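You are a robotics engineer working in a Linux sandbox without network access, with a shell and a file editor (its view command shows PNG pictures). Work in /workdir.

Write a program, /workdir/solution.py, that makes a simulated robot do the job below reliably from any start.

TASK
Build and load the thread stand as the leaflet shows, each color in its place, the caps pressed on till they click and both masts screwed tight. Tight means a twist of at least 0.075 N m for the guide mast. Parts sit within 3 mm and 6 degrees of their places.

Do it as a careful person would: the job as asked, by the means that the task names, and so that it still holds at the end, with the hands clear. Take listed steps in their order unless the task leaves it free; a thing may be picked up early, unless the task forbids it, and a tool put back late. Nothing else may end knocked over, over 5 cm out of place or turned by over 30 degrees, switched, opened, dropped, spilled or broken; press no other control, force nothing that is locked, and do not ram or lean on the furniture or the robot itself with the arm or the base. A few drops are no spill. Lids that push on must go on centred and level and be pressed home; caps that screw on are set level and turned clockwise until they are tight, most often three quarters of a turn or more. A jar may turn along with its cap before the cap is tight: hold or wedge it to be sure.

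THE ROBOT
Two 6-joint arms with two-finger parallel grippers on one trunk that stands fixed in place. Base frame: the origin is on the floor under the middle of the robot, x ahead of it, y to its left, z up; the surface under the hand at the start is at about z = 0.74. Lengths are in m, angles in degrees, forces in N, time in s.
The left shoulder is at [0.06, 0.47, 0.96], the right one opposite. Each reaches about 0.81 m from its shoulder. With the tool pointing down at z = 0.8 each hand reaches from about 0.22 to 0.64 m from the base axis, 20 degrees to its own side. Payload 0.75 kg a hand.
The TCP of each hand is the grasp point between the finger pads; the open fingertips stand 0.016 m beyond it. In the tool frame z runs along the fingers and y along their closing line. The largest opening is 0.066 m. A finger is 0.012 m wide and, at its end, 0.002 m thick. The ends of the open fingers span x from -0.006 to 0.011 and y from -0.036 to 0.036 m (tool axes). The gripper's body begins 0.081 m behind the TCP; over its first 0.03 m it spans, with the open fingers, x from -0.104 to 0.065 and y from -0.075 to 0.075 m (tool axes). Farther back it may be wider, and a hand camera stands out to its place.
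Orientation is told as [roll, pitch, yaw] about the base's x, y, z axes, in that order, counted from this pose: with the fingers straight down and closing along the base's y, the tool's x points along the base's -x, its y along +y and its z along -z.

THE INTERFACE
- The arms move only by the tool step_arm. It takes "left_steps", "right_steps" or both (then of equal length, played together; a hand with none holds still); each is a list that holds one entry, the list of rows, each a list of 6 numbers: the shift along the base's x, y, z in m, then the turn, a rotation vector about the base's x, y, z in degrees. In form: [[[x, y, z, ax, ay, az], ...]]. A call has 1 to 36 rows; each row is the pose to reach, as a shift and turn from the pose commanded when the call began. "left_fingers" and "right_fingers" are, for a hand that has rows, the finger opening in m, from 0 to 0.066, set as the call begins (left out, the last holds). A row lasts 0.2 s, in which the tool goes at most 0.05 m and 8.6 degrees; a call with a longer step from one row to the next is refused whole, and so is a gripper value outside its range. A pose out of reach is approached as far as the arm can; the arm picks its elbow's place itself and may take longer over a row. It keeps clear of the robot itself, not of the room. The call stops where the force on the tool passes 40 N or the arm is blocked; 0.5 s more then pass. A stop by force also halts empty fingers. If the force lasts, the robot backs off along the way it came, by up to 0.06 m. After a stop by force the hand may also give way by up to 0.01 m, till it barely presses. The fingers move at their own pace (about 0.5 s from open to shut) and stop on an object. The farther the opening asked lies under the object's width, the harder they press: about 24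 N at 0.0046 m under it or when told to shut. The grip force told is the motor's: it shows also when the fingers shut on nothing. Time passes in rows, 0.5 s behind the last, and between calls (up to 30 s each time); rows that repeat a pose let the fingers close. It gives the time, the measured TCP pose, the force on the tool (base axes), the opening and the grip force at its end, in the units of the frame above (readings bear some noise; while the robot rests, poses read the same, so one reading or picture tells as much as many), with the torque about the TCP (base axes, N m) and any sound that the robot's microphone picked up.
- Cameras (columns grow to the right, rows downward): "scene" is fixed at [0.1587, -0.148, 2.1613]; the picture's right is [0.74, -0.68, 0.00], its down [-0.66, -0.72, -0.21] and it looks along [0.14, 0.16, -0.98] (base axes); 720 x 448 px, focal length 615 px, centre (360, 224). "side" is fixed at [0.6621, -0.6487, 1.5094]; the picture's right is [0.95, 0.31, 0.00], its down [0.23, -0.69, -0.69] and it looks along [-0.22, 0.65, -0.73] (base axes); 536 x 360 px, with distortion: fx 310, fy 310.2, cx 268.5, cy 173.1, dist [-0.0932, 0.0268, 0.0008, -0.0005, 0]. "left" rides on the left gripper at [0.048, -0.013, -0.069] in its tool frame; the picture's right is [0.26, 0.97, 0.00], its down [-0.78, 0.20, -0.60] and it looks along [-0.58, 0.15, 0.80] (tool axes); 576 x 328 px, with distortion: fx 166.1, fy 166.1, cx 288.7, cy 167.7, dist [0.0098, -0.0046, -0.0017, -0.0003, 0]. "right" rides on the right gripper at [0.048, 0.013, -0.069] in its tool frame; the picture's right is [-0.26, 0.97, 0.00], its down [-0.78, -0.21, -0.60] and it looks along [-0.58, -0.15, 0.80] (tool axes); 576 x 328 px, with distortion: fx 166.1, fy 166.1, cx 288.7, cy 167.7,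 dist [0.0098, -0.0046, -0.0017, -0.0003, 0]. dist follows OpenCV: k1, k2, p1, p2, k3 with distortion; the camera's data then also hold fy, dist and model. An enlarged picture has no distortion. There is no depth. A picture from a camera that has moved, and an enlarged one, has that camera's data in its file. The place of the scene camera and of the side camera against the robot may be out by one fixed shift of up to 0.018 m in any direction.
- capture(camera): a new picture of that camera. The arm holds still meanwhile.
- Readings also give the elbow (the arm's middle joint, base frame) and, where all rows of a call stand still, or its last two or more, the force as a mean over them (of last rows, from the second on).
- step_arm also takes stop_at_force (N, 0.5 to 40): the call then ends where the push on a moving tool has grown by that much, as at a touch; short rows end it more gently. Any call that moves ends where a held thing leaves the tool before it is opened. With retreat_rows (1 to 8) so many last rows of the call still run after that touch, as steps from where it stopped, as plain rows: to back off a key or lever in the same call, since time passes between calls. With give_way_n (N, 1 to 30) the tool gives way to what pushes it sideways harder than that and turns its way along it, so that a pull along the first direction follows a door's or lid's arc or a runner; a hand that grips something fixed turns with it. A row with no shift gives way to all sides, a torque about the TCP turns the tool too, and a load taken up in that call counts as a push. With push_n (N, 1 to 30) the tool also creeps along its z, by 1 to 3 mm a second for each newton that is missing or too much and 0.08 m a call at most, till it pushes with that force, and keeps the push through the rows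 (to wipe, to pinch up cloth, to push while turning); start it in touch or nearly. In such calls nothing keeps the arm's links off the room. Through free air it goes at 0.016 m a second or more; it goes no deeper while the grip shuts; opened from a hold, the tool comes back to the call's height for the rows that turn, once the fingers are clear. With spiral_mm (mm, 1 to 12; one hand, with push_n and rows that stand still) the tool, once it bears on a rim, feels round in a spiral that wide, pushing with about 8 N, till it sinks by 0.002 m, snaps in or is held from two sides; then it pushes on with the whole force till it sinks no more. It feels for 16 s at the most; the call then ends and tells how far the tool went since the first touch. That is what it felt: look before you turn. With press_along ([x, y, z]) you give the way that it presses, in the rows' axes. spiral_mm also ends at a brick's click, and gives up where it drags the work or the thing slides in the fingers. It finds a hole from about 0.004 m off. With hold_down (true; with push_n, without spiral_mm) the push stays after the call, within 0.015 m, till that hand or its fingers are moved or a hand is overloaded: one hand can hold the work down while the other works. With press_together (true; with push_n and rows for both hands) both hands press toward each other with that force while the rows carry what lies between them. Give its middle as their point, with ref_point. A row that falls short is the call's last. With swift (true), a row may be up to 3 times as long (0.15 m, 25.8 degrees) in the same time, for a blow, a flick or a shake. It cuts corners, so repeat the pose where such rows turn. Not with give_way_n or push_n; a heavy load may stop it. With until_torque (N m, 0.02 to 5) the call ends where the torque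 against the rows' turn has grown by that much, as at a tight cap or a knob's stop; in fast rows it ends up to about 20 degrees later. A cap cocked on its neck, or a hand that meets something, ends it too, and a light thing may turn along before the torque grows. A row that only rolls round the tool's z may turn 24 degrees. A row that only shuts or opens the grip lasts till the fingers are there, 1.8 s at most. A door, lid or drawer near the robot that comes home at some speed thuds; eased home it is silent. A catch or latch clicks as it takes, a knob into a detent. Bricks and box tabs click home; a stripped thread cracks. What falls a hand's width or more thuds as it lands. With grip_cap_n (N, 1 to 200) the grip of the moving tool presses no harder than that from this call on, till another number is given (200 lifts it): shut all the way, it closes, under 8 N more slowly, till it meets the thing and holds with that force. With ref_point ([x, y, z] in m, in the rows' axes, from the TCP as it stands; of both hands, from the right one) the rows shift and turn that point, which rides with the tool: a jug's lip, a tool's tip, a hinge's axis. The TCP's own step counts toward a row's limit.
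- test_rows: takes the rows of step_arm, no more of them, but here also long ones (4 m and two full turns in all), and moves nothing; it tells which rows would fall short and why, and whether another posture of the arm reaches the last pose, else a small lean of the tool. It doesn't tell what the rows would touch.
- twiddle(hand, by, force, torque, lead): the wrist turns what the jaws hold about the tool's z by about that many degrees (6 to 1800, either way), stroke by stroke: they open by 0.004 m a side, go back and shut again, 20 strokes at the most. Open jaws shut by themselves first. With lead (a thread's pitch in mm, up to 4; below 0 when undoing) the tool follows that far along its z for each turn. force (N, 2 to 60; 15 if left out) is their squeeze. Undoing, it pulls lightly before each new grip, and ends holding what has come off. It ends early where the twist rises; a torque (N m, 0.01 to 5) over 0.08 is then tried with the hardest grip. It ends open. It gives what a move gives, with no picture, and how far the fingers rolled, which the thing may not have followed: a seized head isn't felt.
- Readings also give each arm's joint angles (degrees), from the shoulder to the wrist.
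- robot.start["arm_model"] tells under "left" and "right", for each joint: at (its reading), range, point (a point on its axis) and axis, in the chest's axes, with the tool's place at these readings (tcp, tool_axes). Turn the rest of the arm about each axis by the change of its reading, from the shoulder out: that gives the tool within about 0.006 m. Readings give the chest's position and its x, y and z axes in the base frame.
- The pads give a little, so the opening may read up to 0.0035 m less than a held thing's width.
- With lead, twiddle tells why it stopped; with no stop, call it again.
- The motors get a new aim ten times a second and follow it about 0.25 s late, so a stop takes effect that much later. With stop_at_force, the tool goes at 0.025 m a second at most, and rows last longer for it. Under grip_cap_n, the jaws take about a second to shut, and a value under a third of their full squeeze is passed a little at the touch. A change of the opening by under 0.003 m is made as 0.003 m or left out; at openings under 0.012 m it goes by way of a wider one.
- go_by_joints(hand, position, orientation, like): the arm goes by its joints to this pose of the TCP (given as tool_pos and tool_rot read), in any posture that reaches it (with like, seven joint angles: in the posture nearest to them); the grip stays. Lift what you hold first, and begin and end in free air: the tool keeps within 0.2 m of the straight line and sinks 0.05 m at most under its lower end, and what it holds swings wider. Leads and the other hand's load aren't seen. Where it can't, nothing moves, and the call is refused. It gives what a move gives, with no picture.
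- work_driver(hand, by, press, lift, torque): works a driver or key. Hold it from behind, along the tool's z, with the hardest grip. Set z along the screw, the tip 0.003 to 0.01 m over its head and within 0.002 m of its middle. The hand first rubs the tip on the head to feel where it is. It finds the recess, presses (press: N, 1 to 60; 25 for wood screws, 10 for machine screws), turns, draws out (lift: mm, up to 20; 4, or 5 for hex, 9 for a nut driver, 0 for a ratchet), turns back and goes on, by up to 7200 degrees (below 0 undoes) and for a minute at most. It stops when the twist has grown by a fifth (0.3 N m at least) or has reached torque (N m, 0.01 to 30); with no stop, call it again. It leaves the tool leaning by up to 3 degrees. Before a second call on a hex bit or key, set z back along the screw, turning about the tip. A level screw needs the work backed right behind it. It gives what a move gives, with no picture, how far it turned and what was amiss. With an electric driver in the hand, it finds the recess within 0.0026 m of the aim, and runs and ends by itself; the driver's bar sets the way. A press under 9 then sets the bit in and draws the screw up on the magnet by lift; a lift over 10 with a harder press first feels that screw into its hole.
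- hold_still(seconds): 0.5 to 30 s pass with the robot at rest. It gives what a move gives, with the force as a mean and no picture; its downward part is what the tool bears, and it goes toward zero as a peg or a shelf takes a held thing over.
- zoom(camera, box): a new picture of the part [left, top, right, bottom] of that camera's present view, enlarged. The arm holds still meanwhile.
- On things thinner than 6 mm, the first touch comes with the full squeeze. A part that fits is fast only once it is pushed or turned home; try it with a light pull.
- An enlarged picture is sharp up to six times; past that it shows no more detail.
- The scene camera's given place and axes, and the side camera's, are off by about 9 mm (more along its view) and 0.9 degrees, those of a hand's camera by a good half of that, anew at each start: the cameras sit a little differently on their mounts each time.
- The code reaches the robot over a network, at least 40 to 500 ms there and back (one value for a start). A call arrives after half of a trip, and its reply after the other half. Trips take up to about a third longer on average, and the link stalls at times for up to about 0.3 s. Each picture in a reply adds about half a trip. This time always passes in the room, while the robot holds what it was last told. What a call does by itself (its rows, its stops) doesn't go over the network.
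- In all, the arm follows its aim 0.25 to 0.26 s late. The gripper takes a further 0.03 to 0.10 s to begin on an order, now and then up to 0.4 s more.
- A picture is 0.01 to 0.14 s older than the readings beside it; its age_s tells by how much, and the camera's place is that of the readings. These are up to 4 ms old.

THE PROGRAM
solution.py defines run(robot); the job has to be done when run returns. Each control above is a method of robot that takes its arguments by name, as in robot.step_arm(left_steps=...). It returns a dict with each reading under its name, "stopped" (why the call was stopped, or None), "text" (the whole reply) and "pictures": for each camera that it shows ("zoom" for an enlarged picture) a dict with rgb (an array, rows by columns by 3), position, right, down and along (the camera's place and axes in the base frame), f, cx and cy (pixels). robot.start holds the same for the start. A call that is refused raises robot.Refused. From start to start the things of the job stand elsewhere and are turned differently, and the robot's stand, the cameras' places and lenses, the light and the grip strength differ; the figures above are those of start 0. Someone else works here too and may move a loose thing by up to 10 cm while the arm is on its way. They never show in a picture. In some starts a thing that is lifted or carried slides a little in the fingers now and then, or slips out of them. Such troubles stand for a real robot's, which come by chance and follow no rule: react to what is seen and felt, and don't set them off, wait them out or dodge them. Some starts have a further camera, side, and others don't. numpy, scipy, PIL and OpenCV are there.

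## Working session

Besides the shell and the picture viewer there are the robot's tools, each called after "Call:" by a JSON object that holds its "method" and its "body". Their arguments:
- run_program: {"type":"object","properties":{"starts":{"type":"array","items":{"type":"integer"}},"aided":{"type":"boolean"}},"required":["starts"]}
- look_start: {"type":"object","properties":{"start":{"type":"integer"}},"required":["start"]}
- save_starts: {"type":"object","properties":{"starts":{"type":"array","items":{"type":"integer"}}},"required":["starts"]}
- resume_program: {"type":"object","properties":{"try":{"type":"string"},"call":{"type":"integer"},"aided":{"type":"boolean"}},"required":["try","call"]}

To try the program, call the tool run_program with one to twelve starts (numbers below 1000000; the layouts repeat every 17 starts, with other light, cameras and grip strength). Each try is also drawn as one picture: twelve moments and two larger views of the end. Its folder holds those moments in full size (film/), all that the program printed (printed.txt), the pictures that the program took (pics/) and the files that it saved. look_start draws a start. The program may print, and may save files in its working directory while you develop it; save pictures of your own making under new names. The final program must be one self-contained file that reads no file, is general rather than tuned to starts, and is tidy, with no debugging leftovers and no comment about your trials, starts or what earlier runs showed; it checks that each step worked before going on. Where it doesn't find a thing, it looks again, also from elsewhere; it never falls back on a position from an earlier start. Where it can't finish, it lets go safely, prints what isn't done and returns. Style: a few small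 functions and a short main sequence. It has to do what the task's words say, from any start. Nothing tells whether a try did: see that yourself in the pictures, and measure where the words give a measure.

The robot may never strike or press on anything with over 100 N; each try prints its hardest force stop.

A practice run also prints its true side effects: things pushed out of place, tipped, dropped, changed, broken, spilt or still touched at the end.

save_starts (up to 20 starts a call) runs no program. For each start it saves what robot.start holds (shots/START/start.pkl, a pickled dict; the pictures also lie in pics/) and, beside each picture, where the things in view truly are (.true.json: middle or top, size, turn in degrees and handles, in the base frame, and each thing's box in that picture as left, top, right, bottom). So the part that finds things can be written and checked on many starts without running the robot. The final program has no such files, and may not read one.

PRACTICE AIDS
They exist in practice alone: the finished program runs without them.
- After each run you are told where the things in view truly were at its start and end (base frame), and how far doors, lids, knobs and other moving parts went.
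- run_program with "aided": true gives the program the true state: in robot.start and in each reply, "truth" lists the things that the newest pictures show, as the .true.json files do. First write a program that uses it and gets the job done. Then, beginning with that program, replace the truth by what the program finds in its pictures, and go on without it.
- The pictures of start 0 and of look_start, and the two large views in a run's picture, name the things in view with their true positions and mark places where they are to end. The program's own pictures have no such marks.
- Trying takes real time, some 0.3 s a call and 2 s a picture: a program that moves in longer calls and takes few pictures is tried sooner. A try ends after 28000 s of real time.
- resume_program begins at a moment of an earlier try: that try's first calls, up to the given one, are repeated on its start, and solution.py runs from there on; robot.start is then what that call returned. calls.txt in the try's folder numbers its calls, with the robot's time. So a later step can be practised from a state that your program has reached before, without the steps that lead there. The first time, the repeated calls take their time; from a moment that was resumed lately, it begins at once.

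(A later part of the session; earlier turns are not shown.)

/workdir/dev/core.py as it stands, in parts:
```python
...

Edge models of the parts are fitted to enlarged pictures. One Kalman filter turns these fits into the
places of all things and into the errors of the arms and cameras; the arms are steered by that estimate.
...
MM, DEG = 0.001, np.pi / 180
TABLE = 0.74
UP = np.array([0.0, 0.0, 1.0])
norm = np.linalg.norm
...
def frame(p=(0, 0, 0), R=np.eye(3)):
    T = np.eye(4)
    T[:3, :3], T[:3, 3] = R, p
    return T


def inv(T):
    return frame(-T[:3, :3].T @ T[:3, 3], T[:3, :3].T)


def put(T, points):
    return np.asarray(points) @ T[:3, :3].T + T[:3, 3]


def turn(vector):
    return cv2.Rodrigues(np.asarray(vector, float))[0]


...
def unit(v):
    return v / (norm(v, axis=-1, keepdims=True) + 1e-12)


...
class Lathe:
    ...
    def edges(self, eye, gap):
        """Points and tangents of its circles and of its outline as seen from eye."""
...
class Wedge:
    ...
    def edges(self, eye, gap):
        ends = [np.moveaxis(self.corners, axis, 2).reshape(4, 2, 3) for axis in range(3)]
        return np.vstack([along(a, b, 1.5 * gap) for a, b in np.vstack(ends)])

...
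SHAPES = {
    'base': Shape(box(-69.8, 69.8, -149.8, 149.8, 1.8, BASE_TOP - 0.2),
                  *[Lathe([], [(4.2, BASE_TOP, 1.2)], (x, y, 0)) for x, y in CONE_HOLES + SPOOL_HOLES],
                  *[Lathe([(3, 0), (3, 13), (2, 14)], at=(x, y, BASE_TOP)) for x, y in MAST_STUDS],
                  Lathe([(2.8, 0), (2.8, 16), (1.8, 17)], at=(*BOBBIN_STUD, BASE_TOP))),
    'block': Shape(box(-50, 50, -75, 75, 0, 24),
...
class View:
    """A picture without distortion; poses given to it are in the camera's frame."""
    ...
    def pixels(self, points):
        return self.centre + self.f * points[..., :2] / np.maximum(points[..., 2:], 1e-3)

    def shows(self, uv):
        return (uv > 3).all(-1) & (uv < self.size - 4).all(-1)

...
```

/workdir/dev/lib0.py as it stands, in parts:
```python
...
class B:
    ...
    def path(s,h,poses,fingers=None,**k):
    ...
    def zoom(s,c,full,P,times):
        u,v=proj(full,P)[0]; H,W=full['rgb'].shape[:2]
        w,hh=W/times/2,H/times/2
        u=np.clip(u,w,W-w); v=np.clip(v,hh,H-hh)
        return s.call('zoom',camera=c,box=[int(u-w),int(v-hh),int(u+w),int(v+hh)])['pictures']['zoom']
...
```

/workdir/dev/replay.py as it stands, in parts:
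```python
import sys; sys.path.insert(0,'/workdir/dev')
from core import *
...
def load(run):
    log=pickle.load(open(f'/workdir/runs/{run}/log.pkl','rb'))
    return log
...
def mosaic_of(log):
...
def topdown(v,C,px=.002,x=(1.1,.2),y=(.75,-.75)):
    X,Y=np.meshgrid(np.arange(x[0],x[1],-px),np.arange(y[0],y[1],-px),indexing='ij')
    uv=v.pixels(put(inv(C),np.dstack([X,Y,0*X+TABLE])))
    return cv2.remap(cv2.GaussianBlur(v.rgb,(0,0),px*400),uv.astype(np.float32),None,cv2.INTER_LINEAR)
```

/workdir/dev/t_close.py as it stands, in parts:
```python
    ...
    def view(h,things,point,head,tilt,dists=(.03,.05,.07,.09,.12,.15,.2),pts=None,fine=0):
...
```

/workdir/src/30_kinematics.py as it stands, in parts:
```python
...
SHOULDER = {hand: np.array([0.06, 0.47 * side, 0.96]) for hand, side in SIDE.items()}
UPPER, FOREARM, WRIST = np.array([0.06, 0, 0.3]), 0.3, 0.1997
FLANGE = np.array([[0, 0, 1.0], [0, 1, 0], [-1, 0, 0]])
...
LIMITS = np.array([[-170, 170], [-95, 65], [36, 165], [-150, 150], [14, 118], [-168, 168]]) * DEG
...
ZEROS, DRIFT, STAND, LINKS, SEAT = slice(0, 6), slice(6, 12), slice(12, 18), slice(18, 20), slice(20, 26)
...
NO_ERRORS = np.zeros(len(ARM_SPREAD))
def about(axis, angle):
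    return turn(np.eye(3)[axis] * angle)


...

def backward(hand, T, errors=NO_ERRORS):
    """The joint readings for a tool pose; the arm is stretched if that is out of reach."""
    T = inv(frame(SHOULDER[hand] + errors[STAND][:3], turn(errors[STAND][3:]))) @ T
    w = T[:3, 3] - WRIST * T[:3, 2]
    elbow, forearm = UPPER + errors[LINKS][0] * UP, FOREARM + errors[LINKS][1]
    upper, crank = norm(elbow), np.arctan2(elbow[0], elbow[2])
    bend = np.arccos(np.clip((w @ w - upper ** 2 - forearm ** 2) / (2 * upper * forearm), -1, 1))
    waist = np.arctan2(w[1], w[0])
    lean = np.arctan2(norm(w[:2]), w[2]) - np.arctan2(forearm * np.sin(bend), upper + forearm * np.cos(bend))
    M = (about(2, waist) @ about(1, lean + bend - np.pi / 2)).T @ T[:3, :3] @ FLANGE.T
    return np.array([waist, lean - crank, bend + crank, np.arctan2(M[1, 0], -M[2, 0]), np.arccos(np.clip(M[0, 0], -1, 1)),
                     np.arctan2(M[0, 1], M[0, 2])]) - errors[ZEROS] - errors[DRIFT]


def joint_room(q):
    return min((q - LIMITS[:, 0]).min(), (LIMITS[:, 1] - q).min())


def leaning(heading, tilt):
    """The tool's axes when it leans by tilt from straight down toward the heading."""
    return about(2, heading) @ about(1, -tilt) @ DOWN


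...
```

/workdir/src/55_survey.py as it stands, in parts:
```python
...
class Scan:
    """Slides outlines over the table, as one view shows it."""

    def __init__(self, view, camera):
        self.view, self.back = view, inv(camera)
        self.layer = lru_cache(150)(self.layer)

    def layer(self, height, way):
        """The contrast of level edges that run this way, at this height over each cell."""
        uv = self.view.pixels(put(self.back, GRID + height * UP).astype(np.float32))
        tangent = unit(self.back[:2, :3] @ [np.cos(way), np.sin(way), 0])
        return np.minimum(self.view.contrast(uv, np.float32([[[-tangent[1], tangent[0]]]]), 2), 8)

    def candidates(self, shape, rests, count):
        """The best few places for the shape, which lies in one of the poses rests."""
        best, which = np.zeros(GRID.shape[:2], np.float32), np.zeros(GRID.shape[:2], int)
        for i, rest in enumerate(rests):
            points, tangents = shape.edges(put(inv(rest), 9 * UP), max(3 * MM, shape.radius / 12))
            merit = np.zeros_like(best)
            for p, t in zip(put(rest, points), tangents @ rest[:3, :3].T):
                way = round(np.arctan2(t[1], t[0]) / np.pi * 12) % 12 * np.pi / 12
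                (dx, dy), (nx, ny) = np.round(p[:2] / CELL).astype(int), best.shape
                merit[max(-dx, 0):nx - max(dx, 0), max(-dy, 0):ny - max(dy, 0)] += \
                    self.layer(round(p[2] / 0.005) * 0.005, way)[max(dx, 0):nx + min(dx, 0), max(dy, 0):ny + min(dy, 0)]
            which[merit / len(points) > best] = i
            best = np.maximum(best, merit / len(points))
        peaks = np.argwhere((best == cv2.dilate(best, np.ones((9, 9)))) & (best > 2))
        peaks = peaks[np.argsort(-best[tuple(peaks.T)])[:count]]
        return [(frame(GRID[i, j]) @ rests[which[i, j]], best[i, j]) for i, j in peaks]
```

View /workdir/pics/m.png

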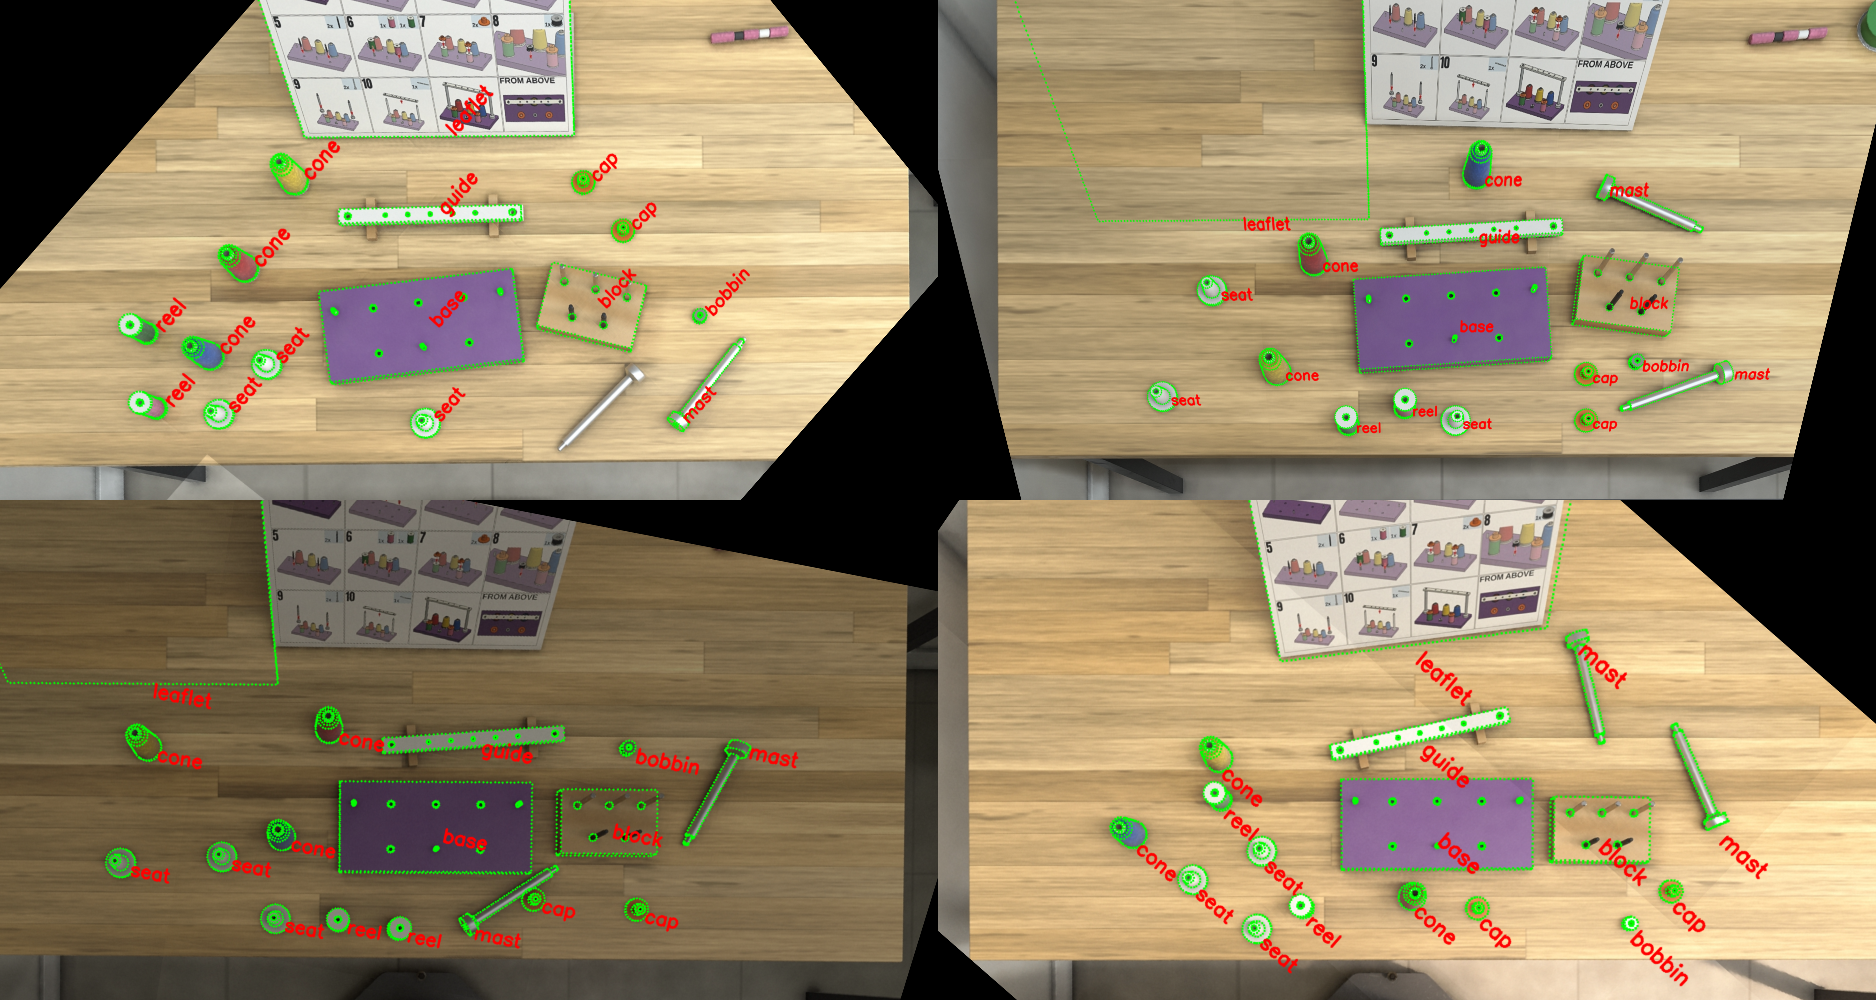

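```bash
cd /workdir && cat > /tmp/t6.py <<'E'
import sys,glob; sys.path.insert(0,'/workdir/dev')
from replay import *
ims=[]
for run in sorted(glob.glob('runs/01[12]_*')):
    v,C=mosaic_of(load(run[5:]))
    lab=cv2.GaussianBlur(v.lab,(0,0),1.5); hue=lab[...,1:]/(lab[...,:1]+16)
    G=np.stack(np.meshgrid(np.arange(.35,.7,.01),np.arange(-.5,.5,.01),[TABLE]),-1).reshape(-1,3)
    uv=v.pixels(put(inv(C),G)); uv=uv[v.shows(uv)].astype(int); m=np.median(hue[uv[:,1],uv[:,0]],0)
    d=norm(hue-m,axis=2); print(run[-2:],m,np.percentile(d[uv[:,1],uv[:,0]],[50,70]))
    v.rgb=np.clip(d/.25*255,0,255).astype(np.uint8); ims.append(topdown(v,C,.004,(1.1,.15),(.8,-.8)))
ims+=[0*ims[0]]*3
cv2.imwrite('pics/m.png',np.vstack([np.hstack(ims[i:i+4]) for i in range(0,20,4)]))
E
python3 /tmp/t6.py
```

```text
17 [0.03 0.28] [0.02 0.05]
18 [0.03 0.28] [0.03 0.05]
19 [0.05 0.34] [0.03 0.05]
20 [0.06 0.33] [0.03 0.05]
21 [0.06 0.33] [0.03 0.05]
22 [0.05 0.32] [0.03 0.05]
23 [0.05 0.34] [0.03 0.05]
24 [0.09 0.36] [0.03 0.06]
25 [0.03 0.37] [0.02 0.05]
26 [0.04 0.27] [0.04 0.08]
27 [0.04 0.34] [0.03 0.05]
28 [0.02 0.32] [0.02 0.05]
29 [0.09 0.39] [0.02 0.05]
30 [0.04 0.33] [0.03 0.05]
31 [0.05 0.34] [0.02 0.05]
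32 [0.05 0.37] [0.02 0.05]
33 [0.07 0.36] [0.02 0.05]
```

View /workdir/pics/m.png

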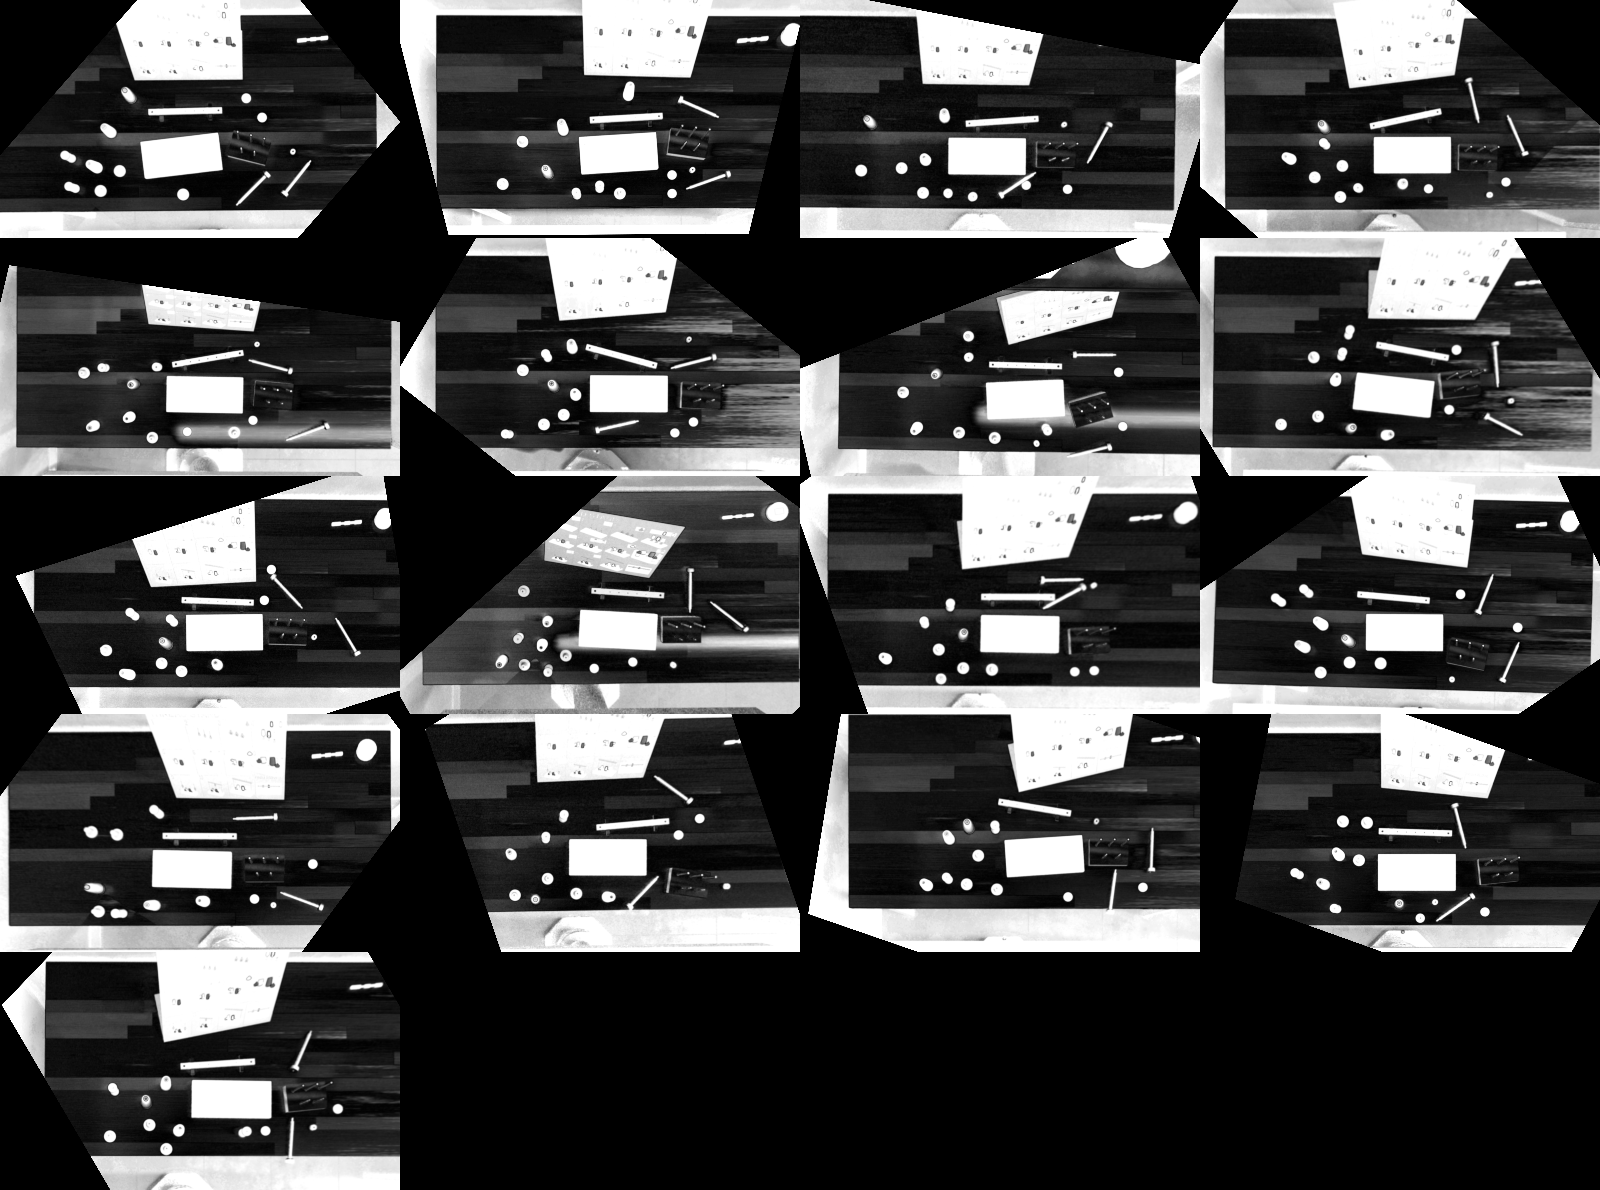

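```bash
cd /workdir && python3 - <<'E'
import re
p='src/30_kinematics.py'; s=open(p).read()
a=s.index('def backward'); b=s.index('def leaning')
s=s[:a]+'''def backward(hand, T, errors=NO_ERRORS):
    """The joint readings for one or many tool poses; the arm is stretched where they are out of reach."""
    T = inv(frame(SHOULDER[hand] + errors[STAND][:3], turn(errors[STAND][3:]))) @ T
    x, y, z = (T[..., :3, 3] - WRIST * T[..., :3, 2]).T
    elbow, forearm = UPPER + errors[LINKS][0] * UP, FOREARM + errors[LINKS][1]
    upper, crank = norm(elbow), np.arctan2(elbow[0], elbow[2])
    bend = np.arccos(np.clip((x * x + y * y + z * z - upper ** 2 - forearm ** 2) / (2 * upper * forearm), -1, 1))
    waist = np.arctan2(y, x)
    lean = np.arctan2(np.hypot(x, y), z) - np.arctan2(forearm * np.sin(bend), upper + forearm * np.cos(bend))
    back = Rotation.from_euler('yz', np.array([lean + bend - np.pi / 2, waist]).T).inv().as_matrix()
    M = np.moveaxis(back @ T[..., :3, :3] @ FLANGE.T, (-2, -1), (0, 1))
    q = [waist, lean - crank, bend + crank, np.arctan2(M[1, 0], -M[2, 0]), np.arccos(np.clip(M[0, 0], -1, 1)),
         np.arctan2(M[0, 1], M[0, 2])]
    return np.array(q).T - errors[ZEROS] - errors[DRIFT]


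def joint_room(q):
    return np.minimum(q - LIMITS[:, 0], LIMITS[:, 1] - q).min(-1)


'''+s[b:]
open(p,'w').write(s)
E
cat > src/66_survey.py <<'E'

# ---------------------------------------------------------------- finding things from above

CELL = 2 * MM
GRID = np.stack(np.meshgrid(np.arange(0.2, 0.96, CELL), np.arange(-0.72, 0.72, CELL), [0.0], indexing='ij'), -1)[:, :, 0]
COUNTS = {'base': 1, 'leaflet': 1, 'guide': 1, 'block': 1, 'cone': 3, 'seat': 3, 'reel': 2, 'mast': 2, 'cap': 2, 'bobbin': 1}


def mosaic(rig):
    """The scene camera's whole view at three times its resolution."""
    lens = rig.lens['scene']
    whole = {key: 3 * lens[key] for key in ('f', 'cx', 'cy')}
    height, width = lens['rgb'].shape[:2]
    rgb = np.zeros((3 * height, 3 * width, 3), np.uint8)
    for i, j in np.ndindex(3, 3):
        corners = [max(i * width // 3 - 2, 0), max(j * height // 3 - 2, 0),
                   min((i + 1) * width // 3 + 2, width), min((j + 1) * height // 3 + 2, height)]
        tile = rig.robot.zoom(camera='scene', box=corners)['pictures']['zoom']
        k = whole['f'] / tile['f']
        M = np.array([[k, 0, whole['cx'] - 0.5 - k * (tile['cx'] - 0.5)], [0, k, whole['cy'] - 0.5 - k * (tile['cy'] - 0.5)]])
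        cv2.warpAffine(tile['rgb'], M, rgb.shape[1::-1], rgb, borderMode=cv2.BORDER_TRANSPARENT)
    return View('scene', {**whole, 'rgb': rgb})


def resting(kind, fallen):
    """The poses in which a thing may rest on the table, with its middle over the origin."""
    shape = SHAPES[kind]
    ways = [(np.eye(3), 360 if kind in ROUND else 4 * MM / shape.radius / DEG)]
    if kind == 'mast' or (fallen and kind in ROUND):
        tilts = [about(1, a) for a in np.arange(90, 135, 0.5) * DEG]
        lying = min(tilts, key=lambda R: R[2] @ shape.middle - (shape.points @ R[2]).min())
        ways = ways[:fallen] + [(lying, 4 * MM / shape.radius / DEG)]
    span = {'leaflet': 40, 'guide': 90}.get(kind, 180)
    floor = TABLE + (REST_TOP * MM if kind == 'guide' else 0)
    return [frame(R=about(2, yaw * DEG)) @ frame([*-(R @ shape.middle)[:2], floor - (shape.points @ R[2]).min()], R)
            for R, step in ways for yaw in np.arange(-span, span, step)]


class Scan:
    """Slides outlines over the table, as one view shows it."""

    def __init__(self, view, camera):
        self.view, self.back = view, inv(camera)
        hue = view.hue()
        wood = np.median(self.sample(hue, TABLE)[75:250, 110:610].reshape(-1, 2), 0)
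        self.odd = np.clip(norm(hue - wood, axis=2) / 0.2, 0, 1)
        self.free = np.ones(hue.shape[:2], np.uint8)

    def pixels(self, height):
        return self.view.pixels(put(self.back, GRID + height * UP)).astype(np.float32)

    def sample(self, image, height):
        return cv2.remap(image, self.pixels(height), None, cv2.INTER_NEAREST)

    def cover(self, shape, pose):
        """Leaves out what a known thing accounts for."""
        hull = cv2.convexHull(self.view.pixels(put(self.back @ pose, shape.points)).astype(np.int32))
        cv2.fillConvexPoly(self.free, hull, 0)
        cv2.polylines(self.free, [hull], True, 0, 5)

    def table(self):
        """Points of the table's top, well within its edges."""
        wood = cv2.morphologyEx(self.sample((self.odd < 0.5).astype(np.uint8), TABLE), cv2.MORPH_OPEN, np.ones((9, 9)))
        _, labels, stats, _ = cv2.connectedComponentsWithStats(wood)
        hull = cv2.convexHull(cv2.findNonZero((labels == 1 + stats[1:, 4].argmax()).astype(np.uint8)))
        inner = cv2.erode(cv2.fillConvexPoly(0 * wood, hull, 1), np.ones((41, 41)), borderValue=0)
        return GRID[::20, ::20][inner[::20, ::20] > 0] + TABLE * UP

    def layer(self, height, way):
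        """For each cell, how much it looks like a level edge of this way, or with no way, unlike the table."""
        if way is None:
            return (self.sample(self.odd * self.free, height) * 32).astype(np.uint16)
        tangent = unit(self.back[:2, :3] @ [np.cos(way), np.sin(way), 0])
        contrast = self.view.contrast(self.pixels(height), np.float32([[[-tangent[1], tangent[0]]]]), 2)
        return (np.minimum(contrast, 8) * 8 * self.sample(self.free, height)).astype(np.uint16)

    def candidates(self, kind, rests, count):
        """The best few poses for a thing that lies in one of the poses rests."""
        shape, layer, (nx, ny) = SHAPES[kind], lru_cache(60)(self.layer), GRID.shape[:2]
        best, which = np.zeros((nx, ny), np.uint16), np.zeros((nx, ny), int)
        for i, rest in enumerate(rests):
            points, tangents = shape.edges(put(inv(rest), self.back[:3, :3].T @ -self.back[:3, 3] - [0.5, 0, 0]), 3 * MM)
            ways = np.round(np.arctan2(*(tangents @ rest[:2, :3].T).T[::-1]) / np.pi * 12) % 12 * np.pi / 12
            probes = [(points[k], ways[k]) for k in np.linspace(0, len(points) - 1, 70).astype(int)]
            if kind != 'block':
                probes += [(p, None) for p in np.random.default_rng(0).choice(shape.points, 50)]
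            merit = np.zeros_like(best)
            for p, way in probes:
                x, y, z = put(rest, p)
                dx, dy = round(x / CELL), round(y / CELL)
                merit[max(-dx, 0):nx - max(dx, 0), max(-dy, 0):ny - max(dy, 0)] += \
                    layer(round(z / 0.008) * 0.008, way)[max(dx, 0):nx + min(dx, 0), max(dy, 0):ny + min(dy, 0)]
            np.putmask(which, merit > best, i)
            best = np.maximum(best, merit)
        peaks = np.argwhere((best == cv2.dilate(best, np.ones((9, 9)))) & (best > 0))
        peaks = peaks[np.argsort(best[tuple(peaks.T)])[::-1][:count]]
        return [frame(GRID[i, j]) @ rests[which[i, j]] for i, j in peaks]
E
git -C /workdir init -q 2>/dev/null; rm src/55_survey.py; echo ok
```

```text
ok
```

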